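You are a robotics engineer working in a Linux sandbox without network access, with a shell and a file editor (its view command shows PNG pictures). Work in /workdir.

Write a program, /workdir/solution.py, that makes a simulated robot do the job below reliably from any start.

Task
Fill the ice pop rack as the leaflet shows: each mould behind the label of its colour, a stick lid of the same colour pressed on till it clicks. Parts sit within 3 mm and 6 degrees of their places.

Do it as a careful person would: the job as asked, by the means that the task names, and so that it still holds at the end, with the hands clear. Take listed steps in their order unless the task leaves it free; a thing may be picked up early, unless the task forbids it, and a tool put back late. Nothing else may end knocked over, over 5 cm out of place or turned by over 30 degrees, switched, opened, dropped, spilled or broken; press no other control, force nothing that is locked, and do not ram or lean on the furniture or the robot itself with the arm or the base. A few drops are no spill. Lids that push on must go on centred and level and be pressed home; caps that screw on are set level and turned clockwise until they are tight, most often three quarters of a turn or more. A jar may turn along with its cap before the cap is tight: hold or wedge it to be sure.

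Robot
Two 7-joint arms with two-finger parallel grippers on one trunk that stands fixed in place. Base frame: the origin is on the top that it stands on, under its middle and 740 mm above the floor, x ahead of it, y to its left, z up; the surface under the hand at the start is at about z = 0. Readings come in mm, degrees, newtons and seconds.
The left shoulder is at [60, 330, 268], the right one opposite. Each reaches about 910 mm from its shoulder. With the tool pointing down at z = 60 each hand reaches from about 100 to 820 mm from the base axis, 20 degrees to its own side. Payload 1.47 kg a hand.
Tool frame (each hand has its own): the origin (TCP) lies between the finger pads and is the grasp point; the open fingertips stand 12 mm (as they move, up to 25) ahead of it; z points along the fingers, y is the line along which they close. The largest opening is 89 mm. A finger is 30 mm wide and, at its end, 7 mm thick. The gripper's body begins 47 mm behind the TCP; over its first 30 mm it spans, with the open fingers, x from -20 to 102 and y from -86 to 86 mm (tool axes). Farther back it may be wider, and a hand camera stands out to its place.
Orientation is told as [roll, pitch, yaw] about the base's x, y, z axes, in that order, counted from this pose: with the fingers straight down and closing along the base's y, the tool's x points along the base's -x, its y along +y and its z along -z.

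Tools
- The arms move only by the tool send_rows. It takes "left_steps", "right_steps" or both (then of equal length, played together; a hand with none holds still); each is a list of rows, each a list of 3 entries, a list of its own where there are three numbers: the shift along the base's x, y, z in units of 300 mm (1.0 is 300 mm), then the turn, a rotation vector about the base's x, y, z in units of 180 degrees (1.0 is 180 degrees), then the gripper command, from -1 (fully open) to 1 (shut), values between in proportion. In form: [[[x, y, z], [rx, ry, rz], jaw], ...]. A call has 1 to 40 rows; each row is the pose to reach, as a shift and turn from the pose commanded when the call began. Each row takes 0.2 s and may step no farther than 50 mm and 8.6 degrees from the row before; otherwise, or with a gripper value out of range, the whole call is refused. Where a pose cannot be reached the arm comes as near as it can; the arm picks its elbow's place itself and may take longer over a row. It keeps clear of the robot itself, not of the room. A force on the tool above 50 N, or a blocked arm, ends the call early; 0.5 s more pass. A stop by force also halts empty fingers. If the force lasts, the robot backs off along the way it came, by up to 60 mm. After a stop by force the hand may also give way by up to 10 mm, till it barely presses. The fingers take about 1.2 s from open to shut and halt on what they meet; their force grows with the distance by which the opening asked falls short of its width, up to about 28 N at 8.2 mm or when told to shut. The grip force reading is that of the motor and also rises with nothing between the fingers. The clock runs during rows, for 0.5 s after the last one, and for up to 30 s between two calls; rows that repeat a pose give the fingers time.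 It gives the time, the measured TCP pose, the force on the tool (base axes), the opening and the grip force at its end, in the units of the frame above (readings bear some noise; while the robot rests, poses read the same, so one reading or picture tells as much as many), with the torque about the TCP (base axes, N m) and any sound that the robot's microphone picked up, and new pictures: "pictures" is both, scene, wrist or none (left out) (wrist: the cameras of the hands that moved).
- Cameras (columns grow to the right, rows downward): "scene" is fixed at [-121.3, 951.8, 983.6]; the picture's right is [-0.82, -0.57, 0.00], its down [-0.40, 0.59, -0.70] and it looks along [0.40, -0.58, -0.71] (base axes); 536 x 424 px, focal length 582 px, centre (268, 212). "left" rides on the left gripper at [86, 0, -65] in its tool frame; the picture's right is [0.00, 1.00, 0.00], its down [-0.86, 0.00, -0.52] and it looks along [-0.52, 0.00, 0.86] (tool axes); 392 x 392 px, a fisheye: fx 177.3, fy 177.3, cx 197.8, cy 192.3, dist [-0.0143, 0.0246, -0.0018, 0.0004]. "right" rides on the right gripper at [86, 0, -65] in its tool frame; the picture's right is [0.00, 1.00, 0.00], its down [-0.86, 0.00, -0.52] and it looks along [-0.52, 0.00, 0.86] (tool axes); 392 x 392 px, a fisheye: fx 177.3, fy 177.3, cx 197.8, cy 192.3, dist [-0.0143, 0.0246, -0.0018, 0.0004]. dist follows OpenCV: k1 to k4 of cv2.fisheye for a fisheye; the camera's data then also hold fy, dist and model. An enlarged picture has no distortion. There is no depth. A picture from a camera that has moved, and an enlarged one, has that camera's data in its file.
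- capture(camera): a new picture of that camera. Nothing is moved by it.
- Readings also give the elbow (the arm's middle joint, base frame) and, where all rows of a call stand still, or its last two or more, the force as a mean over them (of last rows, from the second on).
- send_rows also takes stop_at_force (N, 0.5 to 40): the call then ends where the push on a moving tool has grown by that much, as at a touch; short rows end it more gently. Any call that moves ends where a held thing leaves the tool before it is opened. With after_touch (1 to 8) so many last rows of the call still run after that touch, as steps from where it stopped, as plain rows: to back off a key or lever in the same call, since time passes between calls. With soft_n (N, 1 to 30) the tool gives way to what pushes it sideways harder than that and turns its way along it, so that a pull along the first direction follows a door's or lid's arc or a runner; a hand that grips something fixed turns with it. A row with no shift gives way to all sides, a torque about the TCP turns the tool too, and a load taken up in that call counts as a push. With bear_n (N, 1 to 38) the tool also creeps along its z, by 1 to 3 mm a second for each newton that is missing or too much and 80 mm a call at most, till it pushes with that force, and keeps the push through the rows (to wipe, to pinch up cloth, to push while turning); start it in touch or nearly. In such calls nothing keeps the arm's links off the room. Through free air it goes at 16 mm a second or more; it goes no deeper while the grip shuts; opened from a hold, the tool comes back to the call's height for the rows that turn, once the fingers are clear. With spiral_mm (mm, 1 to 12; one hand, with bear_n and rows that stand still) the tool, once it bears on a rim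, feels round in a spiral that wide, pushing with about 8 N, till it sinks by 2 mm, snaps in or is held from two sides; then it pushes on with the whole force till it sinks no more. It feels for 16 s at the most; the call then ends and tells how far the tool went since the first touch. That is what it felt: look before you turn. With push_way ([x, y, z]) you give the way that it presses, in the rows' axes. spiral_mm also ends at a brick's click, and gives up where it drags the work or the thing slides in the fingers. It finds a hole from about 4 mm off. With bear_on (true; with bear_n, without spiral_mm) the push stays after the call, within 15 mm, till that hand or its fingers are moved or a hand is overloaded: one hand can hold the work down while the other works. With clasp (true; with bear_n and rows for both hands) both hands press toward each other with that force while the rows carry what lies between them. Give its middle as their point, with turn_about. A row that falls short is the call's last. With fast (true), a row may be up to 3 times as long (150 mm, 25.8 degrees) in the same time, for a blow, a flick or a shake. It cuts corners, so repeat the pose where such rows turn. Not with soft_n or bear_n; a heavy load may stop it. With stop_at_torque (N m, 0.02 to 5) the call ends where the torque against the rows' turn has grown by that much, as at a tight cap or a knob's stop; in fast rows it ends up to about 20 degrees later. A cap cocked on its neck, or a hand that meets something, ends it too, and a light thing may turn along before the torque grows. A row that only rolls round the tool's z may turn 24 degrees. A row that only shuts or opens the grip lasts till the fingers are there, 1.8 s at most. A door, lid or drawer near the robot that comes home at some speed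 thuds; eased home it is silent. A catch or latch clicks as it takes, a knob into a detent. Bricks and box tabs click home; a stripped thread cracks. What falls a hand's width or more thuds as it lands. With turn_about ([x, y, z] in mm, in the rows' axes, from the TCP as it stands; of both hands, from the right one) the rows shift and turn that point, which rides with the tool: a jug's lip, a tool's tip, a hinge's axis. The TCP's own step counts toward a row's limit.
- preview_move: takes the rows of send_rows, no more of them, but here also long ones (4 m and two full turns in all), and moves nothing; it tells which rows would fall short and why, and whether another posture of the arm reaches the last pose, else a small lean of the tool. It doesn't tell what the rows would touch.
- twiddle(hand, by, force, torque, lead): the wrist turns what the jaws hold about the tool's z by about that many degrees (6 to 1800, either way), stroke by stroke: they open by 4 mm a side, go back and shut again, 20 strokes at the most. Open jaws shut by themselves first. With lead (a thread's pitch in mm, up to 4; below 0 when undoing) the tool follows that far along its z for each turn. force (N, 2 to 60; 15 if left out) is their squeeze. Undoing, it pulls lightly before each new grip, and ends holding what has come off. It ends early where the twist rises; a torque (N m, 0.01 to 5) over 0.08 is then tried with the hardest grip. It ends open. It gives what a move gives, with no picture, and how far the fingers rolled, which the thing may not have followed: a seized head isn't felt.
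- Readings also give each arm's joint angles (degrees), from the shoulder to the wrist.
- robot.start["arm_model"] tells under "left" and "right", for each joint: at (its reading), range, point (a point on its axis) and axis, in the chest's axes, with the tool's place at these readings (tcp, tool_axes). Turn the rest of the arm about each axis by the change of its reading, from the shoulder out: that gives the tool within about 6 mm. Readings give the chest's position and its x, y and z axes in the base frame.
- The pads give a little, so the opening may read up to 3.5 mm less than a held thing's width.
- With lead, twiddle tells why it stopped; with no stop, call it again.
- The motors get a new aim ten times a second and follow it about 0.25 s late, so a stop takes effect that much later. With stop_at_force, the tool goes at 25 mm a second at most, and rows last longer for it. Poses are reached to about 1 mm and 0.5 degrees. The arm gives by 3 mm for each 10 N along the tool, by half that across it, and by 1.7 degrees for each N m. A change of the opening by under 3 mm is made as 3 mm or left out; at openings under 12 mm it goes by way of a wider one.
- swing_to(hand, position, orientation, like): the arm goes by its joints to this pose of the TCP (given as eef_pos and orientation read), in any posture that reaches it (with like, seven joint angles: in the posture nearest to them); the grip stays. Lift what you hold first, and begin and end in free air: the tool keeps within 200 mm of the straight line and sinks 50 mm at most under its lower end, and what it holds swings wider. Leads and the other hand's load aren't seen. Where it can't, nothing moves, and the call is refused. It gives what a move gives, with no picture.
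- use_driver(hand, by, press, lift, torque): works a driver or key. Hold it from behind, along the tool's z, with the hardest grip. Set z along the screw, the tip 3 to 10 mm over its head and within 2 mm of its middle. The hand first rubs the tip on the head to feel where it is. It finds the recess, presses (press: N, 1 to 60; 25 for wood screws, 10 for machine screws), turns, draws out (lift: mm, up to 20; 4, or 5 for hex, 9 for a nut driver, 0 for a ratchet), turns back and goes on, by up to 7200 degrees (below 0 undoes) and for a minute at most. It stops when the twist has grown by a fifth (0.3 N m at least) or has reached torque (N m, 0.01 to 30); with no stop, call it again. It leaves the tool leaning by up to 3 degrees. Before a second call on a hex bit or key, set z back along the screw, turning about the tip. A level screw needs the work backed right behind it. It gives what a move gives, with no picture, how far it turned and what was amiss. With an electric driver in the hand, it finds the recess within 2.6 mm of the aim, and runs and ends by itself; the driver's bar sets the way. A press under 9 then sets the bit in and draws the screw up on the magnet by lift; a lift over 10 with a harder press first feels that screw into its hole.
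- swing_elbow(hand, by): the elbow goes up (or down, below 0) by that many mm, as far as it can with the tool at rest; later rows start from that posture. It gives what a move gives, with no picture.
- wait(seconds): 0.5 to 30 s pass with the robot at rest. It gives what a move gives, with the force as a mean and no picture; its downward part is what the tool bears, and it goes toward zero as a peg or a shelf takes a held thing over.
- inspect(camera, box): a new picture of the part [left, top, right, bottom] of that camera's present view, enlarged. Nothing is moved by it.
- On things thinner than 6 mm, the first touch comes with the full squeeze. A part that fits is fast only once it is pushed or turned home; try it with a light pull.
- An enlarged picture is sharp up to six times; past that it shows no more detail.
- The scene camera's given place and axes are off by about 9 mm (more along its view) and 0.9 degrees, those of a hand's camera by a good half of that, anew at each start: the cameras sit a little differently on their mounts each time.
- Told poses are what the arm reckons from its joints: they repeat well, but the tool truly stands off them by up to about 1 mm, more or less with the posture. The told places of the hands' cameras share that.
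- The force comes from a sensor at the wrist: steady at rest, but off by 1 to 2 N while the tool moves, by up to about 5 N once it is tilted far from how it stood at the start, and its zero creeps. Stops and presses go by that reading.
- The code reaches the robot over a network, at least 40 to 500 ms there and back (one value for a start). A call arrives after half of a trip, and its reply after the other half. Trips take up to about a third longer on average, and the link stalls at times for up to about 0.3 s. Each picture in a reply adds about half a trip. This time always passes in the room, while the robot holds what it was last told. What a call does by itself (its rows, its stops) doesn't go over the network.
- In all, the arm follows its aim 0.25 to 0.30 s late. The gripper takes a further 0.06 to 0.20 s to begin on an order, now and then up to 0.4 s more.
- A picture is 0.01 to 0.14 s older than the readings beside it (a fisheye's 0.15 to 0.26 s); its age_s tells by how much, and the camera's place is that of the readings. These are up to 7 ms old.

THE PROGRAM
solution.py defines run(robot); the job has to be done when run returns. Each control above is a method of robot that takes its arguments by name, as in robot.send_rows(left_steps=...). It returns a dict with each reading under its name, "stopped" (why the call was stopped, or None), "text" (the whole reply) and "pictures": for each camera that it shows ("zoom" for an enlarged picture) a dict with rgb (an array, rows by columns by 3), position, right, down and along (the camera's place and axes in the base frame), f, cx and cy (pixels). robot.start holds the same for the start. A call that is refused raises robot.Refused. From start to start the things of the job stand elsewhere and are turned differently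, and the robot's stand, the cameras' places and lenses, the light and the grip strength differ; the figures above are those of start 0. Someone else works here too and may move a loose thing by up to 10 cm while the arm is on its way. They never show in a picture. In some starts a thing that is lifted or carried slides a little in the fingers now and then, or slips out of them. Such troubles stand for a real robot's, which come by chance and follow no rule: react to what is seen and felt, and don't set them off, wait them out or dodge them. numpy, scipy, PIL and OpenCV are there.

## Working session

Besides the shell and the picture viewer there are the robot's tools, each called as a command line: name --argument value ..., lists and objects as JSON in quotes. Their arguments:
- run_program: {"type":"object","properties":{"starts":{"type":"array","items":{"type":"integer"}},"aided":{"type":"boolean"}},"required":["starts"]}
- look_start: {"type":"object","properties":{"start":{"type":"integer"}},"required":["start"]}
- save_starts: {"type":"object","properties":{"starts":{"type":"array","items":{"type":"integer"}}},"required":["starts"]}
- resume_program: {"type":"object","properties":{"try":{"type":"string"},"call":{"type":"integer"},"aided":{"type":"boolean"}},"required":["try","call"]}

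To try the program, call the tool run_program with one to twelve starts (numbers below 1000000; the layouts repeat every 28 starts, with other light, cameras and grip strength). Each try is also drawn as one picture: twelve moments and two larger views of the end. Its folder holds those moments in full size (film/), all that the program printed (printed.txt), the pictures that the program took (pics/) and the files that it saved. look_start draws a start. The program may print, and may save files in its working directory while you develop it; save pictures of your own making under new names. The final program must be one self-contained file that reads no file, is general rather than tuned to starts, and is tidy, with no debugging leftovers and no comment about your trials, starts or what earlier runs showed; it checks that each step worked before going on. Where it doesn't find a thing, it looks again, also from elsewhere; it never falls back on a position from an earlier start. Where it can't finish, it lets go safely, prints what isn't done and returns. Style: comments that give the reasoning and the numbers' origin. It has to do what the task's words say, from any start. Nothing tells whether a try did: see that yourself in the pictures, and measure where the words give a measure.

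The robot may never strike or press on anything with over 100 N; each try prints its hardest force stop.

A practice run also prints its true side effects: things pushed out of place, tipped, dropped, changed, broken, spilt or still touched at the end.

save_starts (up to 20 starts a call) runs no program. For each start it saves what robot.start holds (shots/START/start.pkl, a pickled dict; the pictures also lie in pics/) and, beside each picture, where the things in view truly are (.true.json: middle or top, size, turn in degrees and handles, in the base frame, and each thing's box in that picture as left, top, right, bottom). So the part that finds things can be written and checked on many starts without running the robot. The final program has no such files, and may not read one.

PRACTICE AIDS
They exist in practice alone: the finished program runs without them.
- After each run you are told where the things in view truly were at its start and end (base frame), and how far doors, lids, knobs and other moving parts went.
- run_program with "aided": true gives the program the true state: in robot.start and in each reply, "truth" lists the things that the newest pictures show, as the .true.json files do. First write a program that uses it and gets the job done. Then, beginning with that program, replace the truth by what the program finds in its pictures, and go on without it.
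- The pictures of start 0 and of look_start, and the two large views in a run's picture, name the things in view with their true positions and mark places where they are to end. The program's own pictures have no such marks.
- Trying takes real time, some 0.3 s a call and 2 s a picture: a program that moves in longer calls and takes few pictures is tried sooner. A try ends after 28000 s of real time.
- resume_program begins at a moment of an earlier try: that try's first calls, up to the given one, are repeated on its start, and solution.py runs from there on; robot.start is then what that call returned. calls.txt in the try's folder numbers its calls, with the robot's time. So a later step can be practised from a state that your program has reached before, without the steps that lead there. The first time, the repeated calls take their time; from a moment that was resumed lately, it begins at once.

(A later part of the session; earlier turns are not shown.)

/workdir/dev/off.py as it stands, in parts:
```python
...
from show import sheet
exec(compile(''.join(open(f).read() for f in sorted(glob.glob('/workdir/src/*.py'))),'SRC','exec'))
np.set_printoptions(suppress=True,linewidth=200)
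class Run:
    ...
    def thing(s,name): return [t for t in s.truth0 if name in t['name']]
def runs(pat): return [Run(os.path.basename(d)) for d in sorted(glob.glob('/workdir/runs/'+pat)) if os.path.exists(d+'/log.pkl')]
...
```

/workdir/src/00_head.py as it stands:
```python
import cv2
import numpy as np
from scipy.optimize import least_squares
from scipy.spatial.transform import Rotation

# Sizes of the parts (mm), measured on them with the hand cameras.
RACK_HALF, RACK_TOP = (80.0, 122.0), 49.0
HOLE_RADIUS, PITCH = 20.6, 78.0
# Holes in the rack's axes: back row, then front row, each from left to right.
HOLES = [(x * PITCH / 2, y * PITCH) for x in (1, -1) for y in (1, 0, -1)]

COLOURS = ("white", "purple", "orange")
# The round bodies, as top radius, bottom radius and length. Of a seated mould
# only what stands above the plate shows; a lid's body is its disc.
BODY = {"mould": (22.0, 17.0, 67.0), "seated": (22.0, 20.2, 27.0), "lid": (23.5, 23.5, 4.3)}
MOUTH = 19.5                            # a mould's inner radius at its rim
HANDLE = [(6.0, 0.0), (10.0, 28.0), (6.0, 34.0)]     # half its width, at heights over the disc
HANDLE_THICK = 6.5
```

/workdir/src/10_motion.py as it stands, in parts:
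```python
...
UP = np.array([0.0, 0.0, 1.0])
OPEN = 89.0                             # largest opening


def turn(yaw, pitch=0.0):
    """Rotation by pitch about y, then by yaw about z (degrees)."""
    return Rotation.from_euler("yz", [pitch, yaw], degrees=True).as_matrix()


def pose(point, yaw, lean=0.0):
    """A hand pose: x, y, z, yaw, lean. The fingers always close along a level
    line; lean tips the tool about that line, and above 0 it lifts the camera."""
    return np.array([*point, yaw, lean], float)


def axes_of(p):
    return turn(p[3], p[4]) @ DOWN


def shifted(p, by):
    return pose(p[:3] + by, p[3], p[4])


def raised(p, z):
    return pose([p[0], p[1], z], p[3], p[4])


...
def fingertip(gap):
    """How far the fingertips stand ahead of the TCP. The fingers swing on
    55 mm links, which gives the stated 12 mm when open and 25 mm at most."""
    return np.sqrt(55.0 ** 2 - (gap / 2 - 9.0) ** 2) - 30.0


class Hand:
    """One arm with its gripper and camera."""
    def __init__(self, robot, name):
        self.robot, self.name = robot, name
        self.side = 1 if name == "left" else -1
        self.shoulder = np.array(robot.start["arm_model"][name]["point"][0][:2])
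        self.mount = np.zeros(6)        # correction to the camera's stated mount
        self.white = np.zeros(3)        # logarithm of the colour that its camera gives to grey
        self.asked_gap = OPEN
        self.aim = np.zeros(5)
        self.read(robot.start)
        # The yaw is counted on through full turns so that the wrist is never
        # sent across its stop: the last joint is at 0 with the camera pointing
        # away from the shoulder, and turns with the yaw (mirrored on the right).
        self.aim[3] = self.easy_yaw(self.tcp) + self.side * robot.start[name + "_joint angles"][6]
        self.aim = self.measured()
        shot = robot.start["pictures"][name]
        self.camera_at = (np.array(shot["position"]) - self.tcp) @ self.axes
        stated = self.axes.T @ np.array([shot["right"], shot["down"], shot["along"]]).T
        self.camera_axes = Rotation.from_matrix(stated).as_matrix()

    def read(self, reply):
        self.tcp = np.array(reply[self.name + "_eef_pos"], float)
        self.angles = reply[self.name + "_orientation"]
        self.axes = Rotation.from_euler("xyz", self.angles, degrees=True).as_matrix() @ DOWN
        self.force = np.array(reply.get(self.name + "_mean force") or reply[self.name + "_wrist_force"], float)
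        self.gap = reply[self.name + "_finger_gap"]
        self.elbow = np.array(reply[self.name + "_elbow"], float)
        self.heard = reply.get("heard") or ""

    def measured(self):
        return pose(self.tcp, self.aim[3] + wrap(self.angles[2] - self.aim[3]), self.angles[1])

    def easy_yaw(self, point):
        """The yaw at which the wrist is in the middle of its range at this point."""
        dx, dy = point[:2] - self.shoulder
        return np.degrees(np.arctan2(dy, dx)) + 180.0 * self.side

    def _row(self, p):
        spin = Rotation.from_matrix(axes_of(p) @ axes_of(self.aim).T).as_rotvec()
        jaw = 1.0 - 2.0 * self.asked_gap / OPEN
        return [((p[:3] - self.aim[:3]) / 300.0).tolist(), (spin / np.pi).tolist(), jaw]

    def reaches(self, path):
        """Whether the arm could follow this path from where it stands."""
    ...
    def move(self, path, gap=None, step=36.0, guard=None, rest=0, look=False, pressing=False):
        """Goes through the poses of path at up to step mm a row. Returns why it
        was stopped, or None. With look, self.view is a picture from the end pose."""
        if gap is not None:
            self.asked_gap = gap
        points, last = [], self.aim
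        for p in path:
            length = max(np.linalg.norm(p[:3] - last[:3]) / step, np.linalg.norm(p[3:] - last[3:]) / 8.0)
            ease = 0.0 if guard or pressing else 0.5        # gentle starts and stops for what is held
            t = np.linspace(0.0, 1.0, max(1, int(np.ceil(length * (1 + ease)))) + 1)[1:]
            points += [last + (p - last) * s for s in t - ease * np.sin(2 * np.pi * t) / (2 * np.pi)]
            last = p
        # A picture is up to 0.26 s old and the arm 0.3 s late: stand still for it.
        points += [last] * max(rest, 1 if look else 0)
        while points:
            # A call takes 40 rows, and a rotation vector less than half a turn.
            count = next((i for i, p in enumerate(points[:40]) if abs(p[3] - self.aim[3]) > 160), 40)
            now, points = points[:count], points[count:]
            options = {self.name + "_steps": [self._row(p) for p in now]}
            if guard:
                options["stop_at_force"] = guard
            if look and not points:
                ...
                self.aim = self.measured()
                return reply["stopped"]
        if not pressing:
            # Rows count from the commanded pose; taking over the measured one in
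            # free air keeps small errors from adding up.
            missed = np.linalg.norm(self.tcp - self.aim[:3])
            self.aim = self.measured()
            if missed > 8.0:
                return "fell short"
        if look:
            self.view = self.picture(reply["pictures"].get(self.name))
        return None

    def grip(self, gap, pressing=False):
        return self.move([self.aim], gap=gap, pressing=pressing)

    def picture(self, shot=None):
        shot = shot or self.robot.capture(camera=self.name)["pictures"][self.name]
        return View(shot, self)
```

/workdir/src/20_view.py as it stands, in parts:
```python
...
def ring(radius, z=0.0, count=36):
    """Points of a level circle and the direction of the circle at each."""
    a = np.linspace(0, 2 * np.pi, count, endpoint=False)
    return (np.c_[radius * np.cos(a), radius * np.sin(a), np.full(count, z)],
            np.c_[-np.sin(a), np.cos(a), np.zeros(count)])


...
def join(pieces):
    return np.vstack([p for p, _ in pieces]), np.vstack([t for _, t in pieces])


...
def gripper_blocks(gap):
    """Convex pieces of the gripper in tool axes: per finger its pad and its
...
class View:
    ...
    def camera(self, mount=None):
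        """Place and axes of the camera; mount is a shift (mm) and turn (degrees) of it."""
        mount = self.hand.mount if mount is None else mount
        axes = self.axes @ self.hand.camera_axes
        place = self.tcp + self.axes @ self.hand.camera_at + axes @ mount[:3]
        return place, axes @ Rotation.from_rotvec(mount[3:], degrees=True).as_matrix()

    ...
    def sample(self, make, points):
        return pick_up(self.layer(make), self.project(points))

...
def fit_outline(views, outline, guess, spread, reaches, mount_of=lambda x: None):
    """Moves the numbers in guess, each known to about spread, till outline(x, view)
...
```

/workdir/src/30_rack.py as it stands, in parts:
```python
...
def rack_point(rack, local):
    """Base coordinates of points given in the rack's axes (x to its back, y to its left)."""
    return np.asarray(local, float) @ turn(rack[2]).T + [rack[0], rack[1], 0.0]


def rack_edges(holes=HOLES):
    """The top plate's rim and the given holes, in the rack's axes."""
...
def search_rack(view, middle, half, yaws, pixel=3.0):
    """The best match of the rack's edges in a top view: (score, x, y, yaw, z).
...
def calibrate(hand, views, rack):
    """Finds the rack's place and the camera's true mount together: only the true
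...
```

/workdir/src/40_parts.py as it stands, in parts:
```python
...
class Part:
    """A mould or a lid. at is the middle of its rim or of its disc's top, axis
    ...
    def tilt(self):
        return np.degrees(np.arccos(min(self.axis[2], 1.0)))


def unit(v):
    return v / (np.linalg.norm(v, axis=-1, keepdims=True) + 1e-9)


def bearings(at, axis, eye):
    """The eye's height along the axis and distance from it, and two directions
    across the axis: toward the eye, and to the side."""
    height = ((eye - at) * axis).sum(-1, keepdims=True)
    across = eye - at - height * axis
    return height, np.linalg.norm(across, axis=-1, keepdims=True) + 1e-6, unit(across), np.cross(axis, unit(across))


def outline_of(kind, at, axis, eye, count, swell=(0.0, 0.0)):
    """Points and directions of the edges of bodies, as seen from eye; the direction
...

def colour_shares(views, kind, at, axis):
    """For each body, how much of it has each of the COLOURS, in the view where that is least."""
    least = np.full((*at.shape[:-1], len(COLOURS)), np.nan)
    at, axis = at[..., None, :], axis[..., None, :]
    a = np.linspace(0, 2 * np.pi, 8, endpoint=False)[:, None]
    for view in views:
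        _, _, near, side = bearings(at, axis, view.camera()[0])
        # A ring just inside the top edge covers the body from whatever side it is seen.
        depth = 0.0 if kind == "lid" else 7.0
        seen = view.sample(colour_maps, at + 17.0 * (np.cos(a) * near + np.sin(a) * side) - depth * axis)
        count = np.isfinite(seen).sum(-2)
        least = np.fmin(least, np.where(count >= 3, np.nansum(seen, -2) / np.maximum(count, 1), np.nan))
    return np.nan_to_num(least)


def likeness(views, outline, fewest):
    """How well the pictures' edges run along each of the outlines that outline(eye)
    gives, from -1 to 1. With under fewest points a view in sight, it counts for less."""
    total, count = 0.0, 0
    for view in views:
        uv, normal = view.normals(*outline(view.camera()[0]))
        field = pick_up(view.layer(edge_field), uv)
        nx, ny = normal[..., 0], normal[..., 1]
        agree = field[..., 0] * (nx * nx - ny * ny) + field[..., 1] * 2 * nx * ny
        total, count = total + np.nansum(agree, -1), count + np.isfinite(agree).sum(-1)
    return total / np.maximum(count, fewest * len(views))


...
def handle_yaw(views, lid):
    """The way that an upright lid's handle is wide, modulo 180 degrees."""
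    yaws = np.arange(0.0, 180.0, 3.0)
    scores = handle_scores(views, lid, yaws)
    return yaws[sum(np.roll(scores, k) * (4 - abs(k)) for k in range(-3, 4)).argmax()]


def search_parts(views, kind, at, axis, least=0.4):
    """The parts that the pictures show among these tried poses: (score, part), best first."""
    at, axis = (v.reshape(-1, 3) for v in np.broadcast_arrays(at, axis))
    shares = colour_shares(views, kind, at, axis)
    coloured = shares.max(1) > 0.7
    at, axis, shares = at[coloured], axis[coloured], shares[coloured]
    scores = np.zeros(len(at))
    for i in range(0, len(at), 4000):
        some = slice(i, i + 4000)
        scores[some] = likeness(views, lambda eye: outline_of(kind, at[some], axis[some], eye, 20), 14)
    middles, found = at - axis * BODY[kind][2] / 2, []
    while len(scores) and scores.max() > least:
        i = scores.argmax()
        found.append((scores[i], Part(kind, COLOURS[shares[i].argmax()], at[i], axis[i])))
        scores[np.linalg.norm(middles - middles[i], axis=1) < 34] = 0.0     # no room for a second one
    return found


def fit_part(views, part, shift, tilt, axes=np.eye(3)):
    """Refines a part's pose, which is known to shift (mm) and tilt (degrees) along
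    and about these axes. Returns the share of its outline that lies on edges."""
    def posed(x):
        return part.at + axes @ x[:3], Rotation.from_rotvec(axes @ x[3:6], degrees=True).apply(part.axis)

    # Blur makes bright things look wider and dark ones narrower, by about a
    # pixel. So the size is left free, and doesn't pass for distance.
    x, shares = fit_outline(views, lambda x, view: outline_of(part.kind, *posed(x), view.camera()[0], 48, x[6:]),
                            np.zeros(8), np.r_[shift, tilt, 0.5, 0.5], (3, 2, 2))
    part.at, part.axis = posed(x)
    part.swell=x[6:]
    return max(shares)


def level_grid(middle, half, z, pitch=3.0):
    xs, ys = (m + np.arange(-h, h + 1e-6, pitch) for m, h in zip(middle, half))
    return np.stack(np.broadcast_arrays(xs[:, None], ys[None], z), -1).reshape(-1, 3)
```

```bash
cd /workdir; python3 - <<'E'
p='src/00_head.py';s=open(p).read()
s=s.replace("HANDLE = [(6.0, 0.0), (10.0, 28.0), (6.0, 34.0)] ","HANDLE = [(6.0, 1.0), (9.2, 29.0), (4.6, 35.0)] ").replace("HANDLE_THICK = 6.5","HANDLE_THICK = 6.6")
s=s.replace("import cv2\n","import itertools\n\nimport cv2\n")
s+='''STICK = 51.0                            # from the top of a lid's disc to the stick's end
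# Height of a mould's rim and of a disc's top: at the start, and at home in the rack.
STANDING = {"mould": 67.0, "lid": 58.0}
HOME = {"mould": 76.0, "lid": 81.0}
'''
open(p,'w').write(s)

p='src/10_motion.py';s=open(p).read()
s=s.replace('''        self.aim = np.zeros(5)
''','''        self.heard = ""
        self.aim = np.zeros(5)
''').replace('''self.heard = reply.get("heard") or ""''','''self.heard += reply.get("heard") or ""''')
s=s.replace('''    def _row(self, p):''','''    def cramped(self, p):
        """By how much the wrist would be too near the shoulder for the arm's usual
        posture. It lies 247 mm behind the TCP and 76 mm off the tool's axis, and
        the folded elbow keeps it 140 mm away (from the arm's model; 10 mm spare)."""
        along = axes_of(p)[:, 2]
        gap = np.r_[self.shoulder, SHOULDER_HEIGHT] - (p[:3] - 247.0 * along)
        ahead = gap @ along
        return max(0.0, 150.0 - np.hypot(ahead, max(np.linalg.norm(gap - ahead * along) - 76.0, 0.0)))

    def route(self, goal, height):
        """Up to height, across and down to goal, keeping the hand 190 mm (its own
        width and the column's) from the axis of its shoulder on the way across."""
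        start, end = raised(self.aim, max(self.aim[2], height)), raised(goal, max(goal[2], height))
        across = np.linspace(start, end, 5)
        out = across[:, :2] - self.shoulder
        radius = np.linalg.norm(out, axis=1, keepdims=True)
        if radius.min() > 190.0 or np.linalg.norm((end - start) / [30, 30, 300, 30, 30]) < 1.0:
            return [start, end, goal]
        across[:, :2] = self.shoulder + out * np.maximum(1.0, 190.0 / radius)
        return [start, *across, end, goal]

    def _row(self, p):''')
s=s.replace("OPEN = 89.0                             # largest opening\n","OPEN = 89.0                             # largest opening\nSHOULDER_HEIGHT = 268.0\n")
s=s.replace('''            ease = 0.0 if guard''','''            if length < 1e-3 and len(path) > 1:
                continue
            ease = 0.0 if guard''')
s=s.replace('''        points += [last] * max(rest, 1 if look else 0)''','''        points += [last] * max(rest, 1 if look or not points else 0)''')
open(p,'w').write(s)

p='src/40_parts.py';s=open(p).read()
s=s.replace('''        return np.degrees(np.arccos(min(self.axis[2], 1.0)))
''','''        return np.degrees(np.arccos(np.clip(self.axis[2], -1.0, 1.0)))

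    def columns(self):
        """Upright cylinders that cover the part, as (x, y, radius, top)."""
        level = np.hypot(*self.axis[:2])
        pieces = ([(0, 23.5), (15, 10), (30, 10), (-20, 5), (-45, 5)] if self.kind == "lid" else
                  [(0, 22), (-22, 21), (-44, 19), (-62, 18)])
        return [(*(self.at + h * self.axis)[:2], r, self.at[2] + h * self.axis[2] + r * level + (5 if h > 0 else 1))
                for h, r in pieces]
''')
old=s[s.index("def colour_shares("):s.index("def likeness(")]
new='''def colour_shares(views, kind, at, axis):
    """For each body, how much of it the pictures show in each of the COLOURS."""
    at, axis = at[..., None, :], axis[..., None, :]
    a = np.linspace(0, 2 * np.pi, 8, endpoint=False)[:, None]
    total, count = 0.0, 0
    for view in views:
        _, _, near, side = bearings(at, axis, view.camera()[0])
        # A ring just inside the top edge covers the body from whatever side it is seen.
        depth = 0.0 if kind == "lid" else 7.0
        seen = view.sample(colour_maps, at + 17.0 * (np.cos(a) * near + np.sin(a) * side) - depth * axis)
        total, count = total + np.nansum(seen, -2), count + np.isfinite(seen).sum(-2)
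    return total / np.maximum(count, 3)


'''
s=s.replace(old,new)
s=s.replace("count, fewest * len(views))","count, fewest * min(len(views), 2))").replace("With under fewest points a view in sight, it counts for less.","With under fewest points a view in sight (or twice that in\n    several views), an outline counts for less.")
s=s.replace("shares.max(1) > 0.7","shares.max(1) > 0.6").replace("    part.swell=x[6:]\n","")
open(p,'w').write(s)

p='src/30_rack.py';s=open(p).read()
s+='''

def read_labels(views, rack):
    """The colours of the labels on the rack's front, from left to right, or None."""
    shares = []
    for _, y in HOLES[:3]:
        face = rack_point(rack, [(-RACK_HALF[0], y + dy, z) for dy in range(-26, 27, 2) for z in range(26, 44, 2)])
        seen = np.vstack([view.sample(colour_maps, face) for view in views])
        shares.append(np.nansum(seen, 0) / max(np.isfinite(seen[:, 0]).sum(), 1))
    order = max(itertools.permutations(range(3)), key=lambda o: sum(s[c] for s, c in zip(shares, o)))
    # Lettering takes up to half of a label.
    return [COLOURS[c] for c in order] if all(s[c] > 0.25 for s, c in zip(shares, order)) else None
'''
open(p,'w').write(s)
E
cat > src/50_job.py <<'E'

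# ---------------------------------------------------------------- the job

class Mishap(Exception):
    """A step that didn't work; the job goes on from a fresh look."""


# Places to look over a hand's side of the top from, as (x, y, yaw) for the left hand.
STATIONS = [(330, 190, 90), (270, 330, 170), (330, 430, 90)]
MORE_STATIONS = [(370, 330, 180), (280, 470, 150), (280, 90, 140), (330, 40, 90)]
LOOKING_HEIGHT, TRAVEL_HEIGHT = 250.0, 215.0
OPENING = {"mould": 60.0, "lid": 32.0}          # about 8 and 12 mm to spare on each side
HOLDING = {"mould": (36.0, 46.0), "lid": (3.0, 10.0)}


def gripper_points(gap):
    """Points all over the gripper, its camera and the wrist, in tool axes."""
    blocks = gripper_blocks(gap)[:-1] + [box([-22, 22], [-50, 50], [-50, -80]), box([-42, 42], [-55, 55], [-110, -170]),
                                         box([70, 104], [-16, 16], [-58, -92])]
    return np.unique(np.vstack([(b[:, None] + b[None]).reshape(-1, 3) / 2 for b in blocks]), axis=0)


class Job:
    def __init__(self, robot):
        self.robot = robot
        self.hands = [Hand(robot, "left"), Hand(robot, "right")]
        self.active = None
        self.rack = self.labels = None
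        self.loose = []                                 # parts seen outside the rack
        self.placed = {"mould": {}, "lid": {}}          # by the number of the hole

    # ------------------------------------------------------------ getting about

    def go(self, hand, path, **options):
        why = hand.move(path, **options)
        if why:
            raise Mishap(f"the {hand.name} hand stopped: {why}")

    def look_from(self, hand, goal, height=TRAVEL_HEIGHT):
        self.use(hand)
        self.go(hand, hand.route(goal, height), look=True)
        return hand.view

    def park(self, hand):
        # 300 mm is above the leaflet, the tallest thing here.
        self.go(hand, hand.route(pose([280, 480 * hand.side, 300], 120 * hand.side), 300))

    def use(self, hand):
        """Only one hand at a time is over the work."""
        if self.active not in (None, hand):
            self.park(self.active)
        self.active = hand

    def columns(self, without=None):
        parts = [p for p in self.loose + [*self.placed["mould"].values(), *self.placed["lid"].values()] if p is not without]
        return np.array([c for p in parts for c in p.columns()] + [(0.0, 0.0, 60.0, 1000.0)])    # the trunk

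    def clearance(self, p, points, columns):
        """How far these points of the tool stay from everything, with the hand at p.
        All things count as solid down to the top, so it holds for the way down too."""
        at = p[:3] + points @ axes_of(p).T
        beside = np.linalg.norm(at[:, None, :2] - columns[:, :2], axis=2) - columns[:, 2]
        local = (at - rack_point(self.rack, np.zeros(3))) @ turn(self.rack[2])
        return min(np.maximum(beside, at[:, 2:] - columns[:, 3]).min(), at[:, 2].min(),
                   (np.c_[abs(local[:, :2]), local[:, 2]] - [*RACK_HALF, RACK_TOP]).max(1).min())

    def choose(self, hand, options, gap, height, without=None):
        """Of (cost, pose) options, the cheapest that has room and that the arm reaches."""
        points, columns, rated = gripper_points(gap), self.columns(without), []
        for cost, p in options:
            # The wrist's last joint ends at 175 degrees; a lean shifts that somewhat.
            if abs(p[3] - hand.easy_yaw(p)) < 140:
                room = self.clearance(p, points, columns)
                if room > 1.0:
                    rated.append((cost + 4 * max(0.0, 12 - room) + 6 * hand.cramped(p), len(rated), p))
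        for _, _, p in sorted(rated)[:25]:
            if hand.reaches(hand.route(p, height)):
                return p
        return None

    # ------------------------------------------------------------ the rack

    def find_rack(self):
        for hand in self.hands:
            for x, y, yaw in ((300, 120, 90), (300, 280, 90), (300, 0, 90), (260, 120, 160)):
                view = self.look_from(hand, pose([x, y * hand.side, 300], yaw * hand.side))
                score, *rack, _ = search_rack(view, (320, 0), (200, 400), np.arange(-45, 46, 3))
                if score > 0.6:                         # the rack gives 0.8, the drainer under 0.5
                    return np.array(rack)
        raise Mishap("the rack is nowhere to be seen")

    def study_rack(self, hand, attempt):
        """Calibrates a hand's camera on the empty rack, and reads the labels."""
        views = []
        for x, y, z, yaw in ((0, 60, 170, 90), (-50, 0, 170, 165), (0, 30, 230, 50), (-75, 0, 145, 10)):
            at = rack_point(self.rack, [x, (y + 20 * attempt) * hand.side, z + 10 * attempt])
            views.append(self.look_from(hand, pose(at, self.rack[2] + yaw * hand.side), 170))
        rack = calibrate(hand, views, self.rack)
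        if rack is None:
            raise Mishap("the pictures of the rack don't agree")
        self.rack = rack
        self.labels = read_labels(views[-1:], rack) or self.labels
        if not self.labels:
            raise Mishap("the labels can't be read")

    def track_rack(self, views):
        """Keeps the rack's place up to date; pictures from near by also take out
        the arm's own error at that spot."""
        free = [hole for i, hole in enumerate(HOLES) if i not in self.placed["mould"]]
        rims = [ring(MOUTH, HOME["mould"]) if i not in self.placed["lid"] else ring(BODY["lid"][0] - 0.5, HOME["lid"] - 2)
                for i in self.placed["mould"]]
        points, directions = join([rack_edges(free)]
                                  + [(p + [*HOLES[i], 0.0], d) for (p, d), i in zip(rims, self.placed["mould"])])
        rack, shares = fit_outline(views, lambda x, view: (rack_point(x, points), directions @ turn(x[2]).T),
                                   self.rack, np.array([3.0, 3.0, 1.0]), (4, 2, 2))
        NOTE("rack", np.round(rack, 1), np.round(shares, 2))
        if max(shares) > 0.5:
            self.rack = rack
        return max(shares) > 0.5

    def home(self, kind, number):
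        return rack_point(self.rack, [*HOLES[number], HOME[kind]])

    def in_place(self, views, kind, number):
        """Whether the pictures show a part of the label's colour at home in this hole."""
        home, body = self.home(kind, number), "seated" if kind == "mould" else kind
        for score, part in search_parts(views, body, level_grid(home[:2], (4, 4), home[2], 2.0), UP, 0.35)[:1]:
            share = fit_part(views, part, (2, 2, 2 if len(views) > 1 else 0.01), (0.01,) * 3)
            NOTE("in place", kind, number, part.colour, round(score, 2), round(share, 2), np.round(part.at - home, 1))
            return part.colour == self.labels[number % 3] and share > 0.6 and (abs(part.at - home) < 3.0).all()
        return False

    # ------------------------------------------------------------ loose parts

    def standing(self, views, kind, middle, half):
        """The upright parts of a kind that the pictures show outside the rack."""
        grid = level_grid(middle, half, STANDING[kind])
        local = (grid - rack_point(self.rack, np.zeros(3))) @ turn(self.rack[2])
        parts = []
        for score, part in search_parts(views, kind, grid[(abs(local[:, :2]) > np.add(RACK_HALF, 12)).any(1)], UP, 0.52):
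            share = fit_part(views, part, (3, 3, 0.01), (0.01,) * 3)
            NOTE("  seen", kind, part.colour, np.round(part.at, 1), round(score, 2), round(share, 2))
            if share > 0.7:
                parts.append(part)
        return parts

    def survey(self, hand, stations, views):
        """Looks over a hand's side, and replaces what was known of it."""
        views += [self.look_from(hand, pose([x, y * hand.side, LOOKING_HEIGHT], yaw * hand.side)) for x, y, yaw in stations]
        self.track_rack(views)
        found = [part for kind in STANDING for part in self.standing(views, kind, (330, 270 * hand.side), (290, 350))]
        self.loose = found + [part for part in self.loose if part.at[1] * hand.side < -80
                              and all(np.linalg.norm(part.at - other.at) > 30 for other in found)]
        for part in found:
            if part.kind == "lid":
                part.yaw = handle_yaw(views, part)

    def candidates(self, kind, colour):
        """Loose parts of a kind and colour; looks farther and farther till there is one."""
        views = {hand: [] for hand in self.hands}
        hands = sorted(self.hands, key=lambda hand: hand is not self.active)
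        searches = [(hand, stations) for stations in (STATIONS, MORE_STATIONS) for hand in hands]
        while True:
            parts = [part for part in self.loose if (part.kind, part.colour) == (kind, colour)]
            if parts:
                return parts
            if not searches:
                raise Mishap(f"no loose {colour} {kind} is to be seen")
            hand, stations = searches.pop(0)
            self.survey(hand, stations, views[hand])

    def look_closely(self, hand, part):
        """Updates the part, and adds its new neighbours, from the hand's last picture."""
        seen = self.standing([hand.view], part.kind, part.at[:2], (90, 90))
        near = [p for p in seen if p.colour == part.colour and np.linalg.norm(p.at - part.at) < 25]
        if not near:
            raise Mishap(f"the {part.colour} {part.kind} is no longer where it was")
        part.at = near[0].at
        self.loose += [p for p in seen if all(np.linalg.norm(p.at - known.at) > 25 for known in self.loose)]
        if part.kind == "lid":
            part.yaw = handle_yaw([hand.view], part)

    # ------------------------------------------------------------ picking

    def grasps(self, hand, part):
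        """Ways to take an upright part from above, as (cost, pose)."""
        options = []
        for lean in range(-40, 41, 5):
            cos, sin = np.cos(np.radians(lean)), abs(np.sin(np.radians(lean)))
            if part.kind == "mould":
                # The pads take the rim; any yaw will do, and the one for the rack is handiest.
                through, back = part.at + UP, 5.0
                yaws = [(abs(yaw - 90) / 10, yaw * hand.side) for yaw in range(-30, 331, 15)]
            else:
                # The pads take the handle's faces, their lowest corner 3 mm over the disc.
                # They turn a lid that is up to 20 degrees off; beyond that it would wedge.
                through, back = part.at + 20 * UP, (3 + fingertip(HANDLE_THICK) * cos + 15 * sin - 20) / cos
                yaws = [(2 * abs(off), part.yaw + half + off) for half in (-360, -180, 0, 180) for off in (-12, 0, 12)]
            for cost, yaw in yaws:
                p = pose(through, yaw, lean)
                options.append((cost + 3 * abs(lean), shifted(p, -back * axes_of(p)[:, 2])))
        return [(cost, p) for cost, p in options
                if all(np.linalg.norm((p - bad) / [20, 20, 20, 25, 7]) > 1 for bad in self.failed)]

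    def plan_grasp(self, hand, part):
        grasp = self.choose(hand, self.grasps(hand, part), OPENING[part.kind], hand.aim[2], part)
        if grasp is None:
            raise Mishap(f"the {hand.name} hand finds no way to take the {part.colour} {part.kind}")
        return grasp

    def pick(self, kind, colour):
        """Takes a part. Returns the hand and the part in that hand's tool axes."""
        def distance(part, hand):
            return np.linalg.norm(part.at[:2] - hand.shoulder)

        # Parts close to a shoulder need a leaning hand and so room beside them: they come last.
        part, hand = min(((p, h) for p in self.candidates(kind, colour) for h in self.hands),
                         key=lambda pair: abs(distance(*pair) - 330))
        hand = min(self.hands, key=lambda h: distance(part, h))
        self.use(hand)
        self.go(hand, [raised(hand.aim, max(hand.aim[2], TRAVEL_HEIGHT))], gap=OPENING[kind])
        if distance(part, hand) < 220:
            self.go(hand, hand.route(pose([330, 330 * hand.side, TRAVEL_HEIGHT], 120 * hand.side), TRAVEL_HEIGHT))
            hand.lift_elbow()
        grasp = self.plan_grasp(hand, part)
        for _ in range(4):
            NOTE("grasp", kind, colour, np.round(grasp, 1))
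            self.trying = grasp
            # 60 mm up, the fingertips are still above every part.
            above = shifted(grasp, 60 * UP)
            self.go(hand, hand.route(above, above[2]), look=True)
            self.look_closely(hand, part)
            planned, grasp = grasp, self.plan_grasp(hand, part)
            if np.linalg.norm((grasp - planned) / [8, 8, 8, 20, 8]) < 1:
                break
        self.go(hand, [shifted(grasp, 45 * UP)])
        self.go(hand, [grasp], guard=6, step=5, look=True)
        share = colour_shares([hand.view], kind, part.at, part.axis)[COLOURS.index(colour)]
        NOTE("between", round(share, 2))
        if share < 0.6:
            raise Mishap(f"the {colour} {kind} isn't between the fingers")
        hand.grip(0.0)
        NOTE("gap", hand.gap)
        if not HOLDING[kind][0] < hand.gap < HOLDING[kind][1]:
            raise Mishap(f"the fingers closed to {hand.gap} mm on the {colour} {kind}")
        self.loose.remove(part)
        # The fingers centre the part between them.
        return hand, Part(kind, colour, (part.at - hand.tcp) @ hand.axes * [1, 0, 1], unit(part.axis @ hand.axes * [1, 0, 1]))

    # ------------------------------------------------------------ placing

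    def track_held(self, hand, held):
        """Measures how the held part has slid down or swung between the pads."""
        view, level = hand.view, turn(hand.aim[3])
        swings = np.arange(-24.0, 25.0, 3.0) if held.kind == "mould" else np.zeros(1)
        tried = [(slide, swing) for slide in np.arange(-6.0, 25.0, 1.5) for swing in swings]
        frames = np.array([view.axes @ turn(0, swing) for _, swing in tried])
        at = view.tcp + frames @ held.at - np.outer([slide for slide, _ in tried], UP)
        axis = frames @ held.axis
        scores = likeness([view], lambda eye: outline_of(held.kind, at, axis, eye, 28), 8)
        scores *= colour_shares([view], held.kind, at, axis)[:, COLOURS.index(held.colour)] > 0.5
        best = (scores - 0.005 * np.linalg.norm(tried, axis=1)).argmax()
        part = Part(held.kind, held.colour, at[best], axis[best])
        share = fit_part([view], part, (0.3, 0.3, 4), (0.01, 3 if held.kind == "mould" else 0.01, 0.01), level)
        NOTE("held", tried[best], round(scores[best], 2), round(share, 2), np.round((part.at - view.tcp) @ view.axes, 1), np.round(part.axis @ view.axes, 2))
        if scores[best] > 0.35 and share > 0.55:
            held.at, held.axis = (part.at - view.tcp) @ view.axes * [1, 0, 1], unit(part.axis @ view.axes * [1, 0, 1])

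    def pose_for(self, held, at, yaw):
        """The hand's pose that holds the part upright at this point."""
        p = pose(at, yaw, np.degrees(np.arctan2(held.axis[0], -held.axis[2])))
        return shifted(p, -axes_of(p) @ held.at)

    def place(self, hand, held, number):
        kind = held.kind
        length = BODY["mould"][2] if kind == "mould" else STICK
        # The part's lower end passes 15 mm over whatever stands near the way.
        way = np.linspace(hand.tcp[:2], self.home(kind, number)[:2], 20)
        columns = self.columns()[:-1]
        tops = [top for x, y, r, top in columns if np.linalg.norm(way - [x, y], axis=1).min() < r + 80]
        lift = max([HOME["mould"], *tops]) + 15 + length - HOME[kind]
        height = self.pose_for(held, self.home(kind, number) + lift * UP, 0)[2]
        self.go(hand, [raised(hand.aim, height)], step=25)
        # A lid's handle goes along the rows; the camera best hangs over the places still free.
        turns = range(-90, 271, 15) if kind == "mould" else (-90, 90, 270)
        options = [(abs(t - 90) / 5, self.pose_for(held, self.home(kind, number), self.rack[2] + t * hand.side)) for t in turns]
        goal = self.choose(hand, options, OPENING[kind], height, self.placed["mould"].get(number))
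        if goal is None:
            raise Mishap(f"the {hand.name} hand finds no way to put the {kind} in")
        twist = goal[3] - self.rack[2]

        def over(rise):
            return self.pose_for(held, self.home(kind, number) + rise * UP, self.rack[2] + twist)

        # Where the part's lower end is 10 mm over the plate, or the stick's over the rim.
        entry = (RACK_TOP if kind == "mould" else HOME["mould"]) + 10 + length - HOME[kind]
        self.go(hand, hand.route(over(entry + 10), height), look=True)
        for _ in range(3):
            for _ in range(3):
                if not self.track_rack([hand.view]):
                    raise Mishap("the rack is no longer where it was")
                self.track_held(hand, held)
                moved = np.linalg.norm((over(entry) - hand.aim) / [1.5, 1.5, 20, 2, 2])
                self.go(hand, [over(entry)], step=15, look=moved > 1)
                if moved <= 1:
                    break
            hand.heard = ""
            why = hand.move([over(10)], guard=4, step=5) or hand.move([over(-6)], guard=3, step=1.5)
            short = hand.tcp[2] - over(0)[2]
            NOTE("touch", round(short, 1), hand.force, hand.gap, why)
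            if not HOLDING[kind][0] < hand.gap < HOLDING[kind][1]:
                raise Mishap(f"the {held.colour} {kind} has left the fingers")
            # A part may have slid a little; one that meets a rim stops about 40 mm short.
            if short < 14 and (kind == "mould" or self.press(hand)):
                break
            self.go(hand, [shifted(hand.aim, UP * (over(entry + 5)[2] - hand.aim[2]))], step=10, look=True)
        else:
            raise Mishap(f"the {held.colour} {kind} doesn't go home")
        hand.grip(OPENING[kind])
        self.go(hand, [shifted(hand.aim, 70 * UP)], step=20, look=True)
        if not self.in_place([hand.view], kind, number):
            raise Mishap(f"the {held.colour} {kind} doesn't sit in its place")
        self.placed[kind][number] = Part(kind, held.colour, self.home(kind, number))

    def press(self, hand):
        """Presses a lid on till it clicks. The arm gives like a spring, so each 2 mm
        asked add about 4 N; a push fit takes 35 N at most."""
        for _ in range(18):
            if "snap" in hand.heard or "click" in hand.heard or hand.force[2] > 40:
                break
            # Following the sideways force lets the lid centre itself on the rim.
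            if hand.move([shifted(hand.aim, np.r_[0.2 * hand.force[:2], -2.0])], step=1, rest=2, pressing=True):
                break
        NOTE("pressed", hand.force, hand.heard, np.round(hand.tcp - hand.aim[:3], 1))
        hand.move([raised(hand.aim, hand.tcp[2])], step=3, pressing=True)
        return "snap" in hand.heard or "click" in hand.heard

    # ------------------------------------------------------------ the whole

    def prepare(self):
        for hand in self.hands[::-1]:
            self.park(hand)
        self.rack = self.find_rack()
        for hand in self.hands:
            self.study_rack(hand, 0)
            self.survey(hand, STATIONS, [])

    def recover(self, why):
        print("trouble:", why)
        hand = self.active
        self.robot.wait(seconds=1.5)
        hand.grip(max(hand.gap + 16, 32))
        hand.move([raised(hand.aim, max(hand.aim[2], TRAVEL_HEIGHT))], step=20)
        if "fell short" in str(why):
            self.failed.append(self.trying)
        self.survey(hand, STATIONS, [])

    def work(self):
        self.failed = []
        self.prepare()
        NOTE("labels", self.labels)
        # The leaflet's order: back row, front row, first the moulds and then the lids.
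        for kind, numbers in (("mould", (0, 1, 2, 3, 4, 5)), ("lid", (2, 1, 0, 5, 4, 3))):
            for number in numbers:
                if kind == "lid" and number not in self.placed["mould"]:
                    continue
                for _ in range(3):
                    try:
                        self.place(*self.pick(kind, self.labels[number % 3]), number)
                        break
                    except Mishap as why:
                        self.recover(why)
                        if "no loose" in str(why):
                            break
        self.park(self.active)
        print("placed", {k: sorted(v) for k, v in self.placed.items()})


def run(robot):
    Job(robot).work()
E
python3 - <<'E'
p='/workdir/src/10_motion.py';s=open(p).read()
s=s.replace('''    def picture(self, shot=None):''','''    def lift_elbow(self):
        """Work far across leaves the elbow swung aside; near the shoulder it has to be up."""
        try:
            self.read(self.robot.swing_elbow(hand=self.name, by=200))
            self.aim = self.measured()
        except self.robot.Refused:
            pass                        # it is up already

    def picture(self, shot=None):''')
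open(p,'w').write(s)
E
cat > dev/hook.py <<'E'


# ===== dev hook =====
import pickle as _pk, traceback as _tb, sys as _sys
_real_run = run
_notes = []; _spy = [None]
_print = print
def NOTE(*a): _notes.append('#%d ' % (len(_spy[0].log) - 1) + ' '.join(str(x) for x in a))
def print(*a): NOTE('PRINT', *a); _print(*[str(x)[:150] for x in a])
class _Spy:
    def __init__(s, r): s.r = r; s.start = r.start; s.Refused = r.Refused; s.log = [('start', {}, r.start, [])]
    def __getattr__(s, n):
        f = getattr(s.r, n)
        def g(**k):
            try: out = f(**k)
            except s.Refused as e: NOTE('REFUSED', n, e); raise
            fr = _sys._getframe(1); st = []
            while fr and len(st) < 7: st.append(fr.f_code.co_name); fr = fr.f_back
            s.log.append((n, k, out, st + ['']))
            if n != 'preview_move' and (out.get('stopped') or out.get('heard')):
                NOTE('   t=%s' % out.get('clock'), st[1:3], str(out.get('stopped'))[:110], out.get('heard') or '')
            return out
        return g
def run(robot):
    spy = _spy[0] = _Spy(robot)
    try: _real_run(spy)
    except Exception: _tb.print_exc(file=_sys.stdout, limit=-3)
    _pk.dump(spy.log, open('log.pkl', 'wb')); open('notes.txt', 'w').write('\n'.join(_notes) + '\n')
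E
cat > dev/mk.sh <<'E'
#!/bin/bash
cd /workdir; cat src/*.py dev/hook.py > solution.py; python3 -m py_compile solution.py && wc -l solution.py
E
chmod +x dev/mk.sh; dev/mk.sh
sed -i "s/^exec(compile/NOTE=lambda *a:print(*a)\nexec(compile/" dev/off.py
cd dev; python3 - <<'E'
from off import *
for R in runs('008*'):
    c=R.thing('rack')[0]['centre']
    print(R.d,[read_labels([R.views('cal',h)[2]],(c[0],c[1],0)) for h in R.hands])
# coverage of stations
R=runs('008_start8')[0];v=R.views('survey','left')[0];G=level_grid((330,270),(260,330),67,20);n=0
for x,y,yaw in STATIONS:
    v.tcp=np.array([x,y,250.]);v.axes=axes_of(pose(v.tcp,yaw));v.gap=60;v.cache={}
    n=n+np.isfinite(v.sample(smoothed,G[:,None]+ring(20,0,6)[0])[...,0]).all(1)
print('\n'.join(''.join(map(str,r)) for r in n.reshape(27,-1)))
E
```

```text
1012 solution.py
008_start12 [['white', 'purple', 'orange'], ['white', 'purple', 'orange']]
008_start17 [['white', 'purple', 'orange'], ['white', 'purple', 'orange']]
008_start29 [['white', 'purple', 'orange'], ['white', 'purple', 'orange']]
008_start33 [['white', 'purple', 'orange'], ['white', 'purple', 'orange']]
008_start42 [['white', 'purple', 'orange'], ['white', 'purple', 'orange']]
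008_start8 [['white', 'purple', 'orange'], ['white', 'purple', 'orange']]
1111111222222111111333333211111111
1111111222222111112333333111111111
1111112222222211113333332111111122
1111112222222211113333322111111222
1111122222222221123333222111112222
1111122222222222233322222111122211
1111122222222222233222222112222111
1111222222222222332222222222221112
0111222222222222332222222222232222
0011222222222222332222222233332222
0001222222222222333333333333333333
0001222222222223333333333333333333
0001122222222223333333333333333333
0001112222222223333333333333333333
0001111222222223333333333333333333
0001111122222223333333333333333333
0001111111222223333333333333333333
0000111111122222332222222333332222
0000111111111222332222222222332211
0000111111111111332222222222210111
0000111111111111222111111111111000
0000011111111111122211111111111100
0000011111111111122221111111111110
0000001111111111112222111111111111
0000001111111111112222211111111111
0000000111111111111222222111111111
0000000111111111111222222211111111
```

```bash
cd /workdir; sed -i 's/STATIONS = \[(330, 190, 90), (270, 330, 170), (330, 430, 90)\]/STATIONS = [(340, 170, 90), (300, 290, 175), (330, 420, 90)]/' src/50_job.py; dev/mk.sh
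```

```text
1012 solution.py
```

run_program --starts '[0,8,17]' --aided true

```text
start 0: the program ran to its end; ended at 643 s after 274 calls; force stops 0; side effects: none; picture: runs/009_start0/film.png
truly, at the start (base frame, mm): white ice pop mould middle [446.0, 453.0, 34.0], turned -86.0 degrees; white ice pop mould middle [170.0, 384.0, 34.0], turned -80.0 degrees; purple ice pop mould middle [296.0, 327.0, 34.0], turned -2.0 degrees; purple ice pop mould middle [431.0, 372.0, 34.0], turned -82.0 degrees; orange ice pop mould middle [286.0, 421.0, 34.0], turned -53.0 degrees; orange ice pop mould middle [361.0, 467.0, 34.0], turned -97.0 degrees; white stick lid middle [388.0, -238.0, 51.0], turned -65.0 degrees; white stick lid middle [400.0, -89.0, 51.0], turned -65.0 degrees; purple stick lid middle [456.0, -206.0, 51.0], turned -65.0 degrees; purple stick lid middle [360.0, -180.0, 51.0], turned -65.0 degrees; orange stick lid middle [332.0, -121.0, 51.0], turned -65.0 degrees; orange stick lid middle [428.0, -147.0, 51.0], turned -65.0 degrees; stick drainer middle [394.0, -164.0, 27.0], turned -65.0 degrees; leaflet middle [575.0, 186.0, 133.0], turned -91.0 degrees; ice pop rack middle [310.0, 150.0, 25.0], turned -90.0 degrees
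truly, at the end (base frame, mm): white ice pop mould middle [348.0, 228.0, 43.0], turned -56.0 degrees; white ice pop mould middle [271.0, 227.0, 43.0], turned -169.0 degrees; purple ice pop mould middle [271.0, 150.0, 43.0], turned 0.0 degrees; purple ice pop mould middle [349.0, 151.0, 43.0], turned -51.0 degrees; orange ice pop mould middle [271.0, 71.0, 43.0], turned -80.0 degrees; orange ice pop mould middle [349.0, 72.0, 43.0], turned -98.0 degrees; white stick lid middle [348.0, 228.0, 74.0], turned 90.0 degrees; white stick lid middle [271.0, 227.0, 74.0], turned 90.0 degrees; purple stick lid middle [271.0, 150.0, 74.0], turned 90.0 degrees; purple stick lid middle [349.0, 151.0, 74.0], turned 89.0 degrees; orange stick lid middle [271.0, 71.0, 74.0], turned 90.0 degrees; stick drainer middle [394.0, -164.0, 27.0], turned -65.0 degrees; ice pop rack middle [310.0, 150.0, 25.0], turned -90.0 degrees
trouble: the orange lid is no longer where it was
placed {'mould': [0, 1, 2, 3, 4, 5], 'lid': [0, 1, 2, 3, 4, 5]}

start 8: the program ran to its end; ended at 838 s after 365 calls; force stops 0; side effects: none; picture: runs/009_start8/film.png
truly, at the start (base frame, mm): white ice pop mould middle [439.0, 178.0, 34.0], turned -51.0 degrees; white ice pop mould middle [143.0, 263.0, 34.0], turned 72.0 degrees; purple ice pop mould middle [246.0, 166.0, 34.0], turned -94.0 degrees; purple ice pop mould middle [434.0, 88.0, 34.0], turned -75.0 degrees; orange ice pop mould middle [320.0, 201.0, 34.0], turned -74.0 degrees; orange ice pop mould middle [267.0, 284.0, 34.0], turned -68.0 degrees; white stick lid middle [176.0, -391.0, 51.0], turned -105.0 degrees; white stick lid middle [283.0, -286.0, 51.0], turned -105.0 degrees; purple stick lid middle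 [249.0, -411.0, 51.0], turned -105.0 degrees; purple stick lid middle [193.0, -328.0, 51.0], turned -105.0 degrees; orange stick lid middle [211.0, -266.0, 51.0], turned -105.0 degrees; orange stick lid middle [266.0, -348.0, 51.0], turned -105.0 degrees; stick drainer middle [230.0, -338.0, 27.0], turned -105.0 degrees; leaflet middle [684.0, 12.0, 133.0], turned -88.0 degrees; ice pop rack middle [310.0, -50.0, 25.0], turned -90.0 degrees
truly, at the end (base frame, mm): white ice pop mould middle [271.0, 28.0, 43.0], turned 18.0 degrees; purple ice pop mould middle [272.0, -50.0, 43.0], turned -166.0 degrees; orange ice pop mould middle [349.0, -128.0, 43.0], turned -46.0 degrees; orange ice pop mould middle [271.0, -128.0, 43.0], turned -21.0 degrees; white stick lid middle [176.0, -391.0, 51.0], turned -105.0 degrees; purple stick lid middle [193.0, -328.0, 51.0], turned -105.0 degrees; orange stick lid middle [271.0, -128.0, 74.0], turned -90.0 degrees; orange stick lid middle [349.0, -128.0, 74.0], turned -90.0 degrees; stick drainer middle [230.0, -338.0, 27.0], turned -105.0 degrees
trouble: the left hand stopped: fell short
trouble: the left hand stopped: fell short
trouble: the orange lid is no longer where it was
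trouble: the right hand finds no way to put the lid in
trouble: the purple lid isn't between the fingers
trouble: the purple lid isn't between the fingers
trouble: the purple lid isn't between the fingers
trouble: the white lid is no longer where it was
trouble: the white lid is no longer where it was
trouble: the white lid is no longer where it was
placed {'mould': [0, 1, 2, 3, 4, 5], 'lid': [0, 1, 2, 5]}

start 17: the program ran to its end; ended at 333 s after 120 calls; force stops 0; side effects: none; picture: runs/009_start17/film.png
truly, at the start (base frame, mm): white ice pop mould middle [350.0, 373.0, 34.0], turned 110.0 degrees; white ice pop mould middle [171.0, 413.0, 34.0], turned -84.0 degrees; purple ice pop mould middle [251.0, 269.0, 34.0], turned -59.0 degrees; purple ice pop mould middle [348.0, 282.0, 34.0], turned -102.0 degrees; orange ice pop mould middle [153.0, 263.0, 34.0], turned -100.0 degrees; orange ice pop mould middle [264.0, 491.0, 34.0], turned -92.0 degrees; white stick lid middle [109.0, -211.0, 51.0], turned -98.0 degrees; white stick lid middle [201.0, -93.0, 51.0], turned -98.0 degrees; purple stick lid middle [183.0, -221.0, 51.0], turned -98.0 degrees; purple stick lid middle [118.0, -147.0, 51.0], turned -98.0 degrees; orange stick lid middle [127.0, -82.0, 51.0], turned -98.0 degrees; orange stick lid middle [192.0, -157.0, 51.0], turned -98.0 degrees; leaflet middle [537.0, 122.0, 133.0], turned -103.0 degrees; ice pop rack middle [260.0, 100.0, 25.0], turned -90.0 degrees
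truly, at the end (base frame, mm): white ice pop mould middle [299.0, 179.0, 43.0], turned 110.0 degrees; white ice pop mould middle [221.0, 178.0, 43.0], turned -171.0 degrees; purple ice pop mould middle [251.0, 269.0, 34.0], turned -59.0 degrees; purple ice pop mould middle [300.0, 100.0, 43.0], turned -105.0 degrees; orange ice pop mould middle [153.0, 263.0, 34.0], turned -100.0 degrees; orange ice pop mould middle [299.0, 23.0, 43.0], turned -135.0 degrees; white stick lid middle [109.0, -211.0, 51.0], turned -98.0 degrees; white stick lid middle [201.0, -93.0, 51.0], turned -98.0 degrees; purple stick lid middle [183.0, -221.0, 51.0], turned -98.0 degrees; purple stick lid middle [118.0, -147.0, 51.0], turned -98.0 degrees; orange stick lid middle [127.0, -82.0, 51.0], turned -98.0 degrees; orange stick lid middle [192.0, -157.0, 51.0], turned -98.0 degrees; ice pop rack middle [260.0, 100.0, 25.0], turned -90.0 degrees; stick drainer middle [155.0, -152.0, 27.0], turned -98.0 degrees; leaflet middle [537.0, 122.0, 133.0], turned -103.0 degrees
trouble: the left hand stopped: stopped in row 7 (left hand): the held thing left the tool; the commanded pose is now the measured one
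trouble: the rack is no longer where it was
trouble: no loose white mould is to be seen
Traceback (most recent call last):
  File "solution.py", line 973, in work
    self.place(*self.pick(kind, self.labels[number % 3]), number)
                ~~~~~~~~~^^^^^^^^^^^^^^^^^^^^^^^^^^^^^^^
  File "solution.py", line 821, in pick
    part, hand = min(((p, h) for p in self.candidates(kind, colour) for h in self.hands),
                                      ~~~~~~~~~~~~~~~^^^^^^^^^^^^^^
  File "solution.py", line 772, in candidates
    raise Mishap(f"no loose {colour} {kind} is to be seen")
<run_path>.Mishap: no loose white mould is to be seen

During handling of the above exception, another exception occurred:

Traceback (most recent call last):
  File "solution.py", line 999, in g
    try: out = f(**k)
               ~^^^^^
Refused: -1.3595505617977528 is not a number from -1 to 1
```

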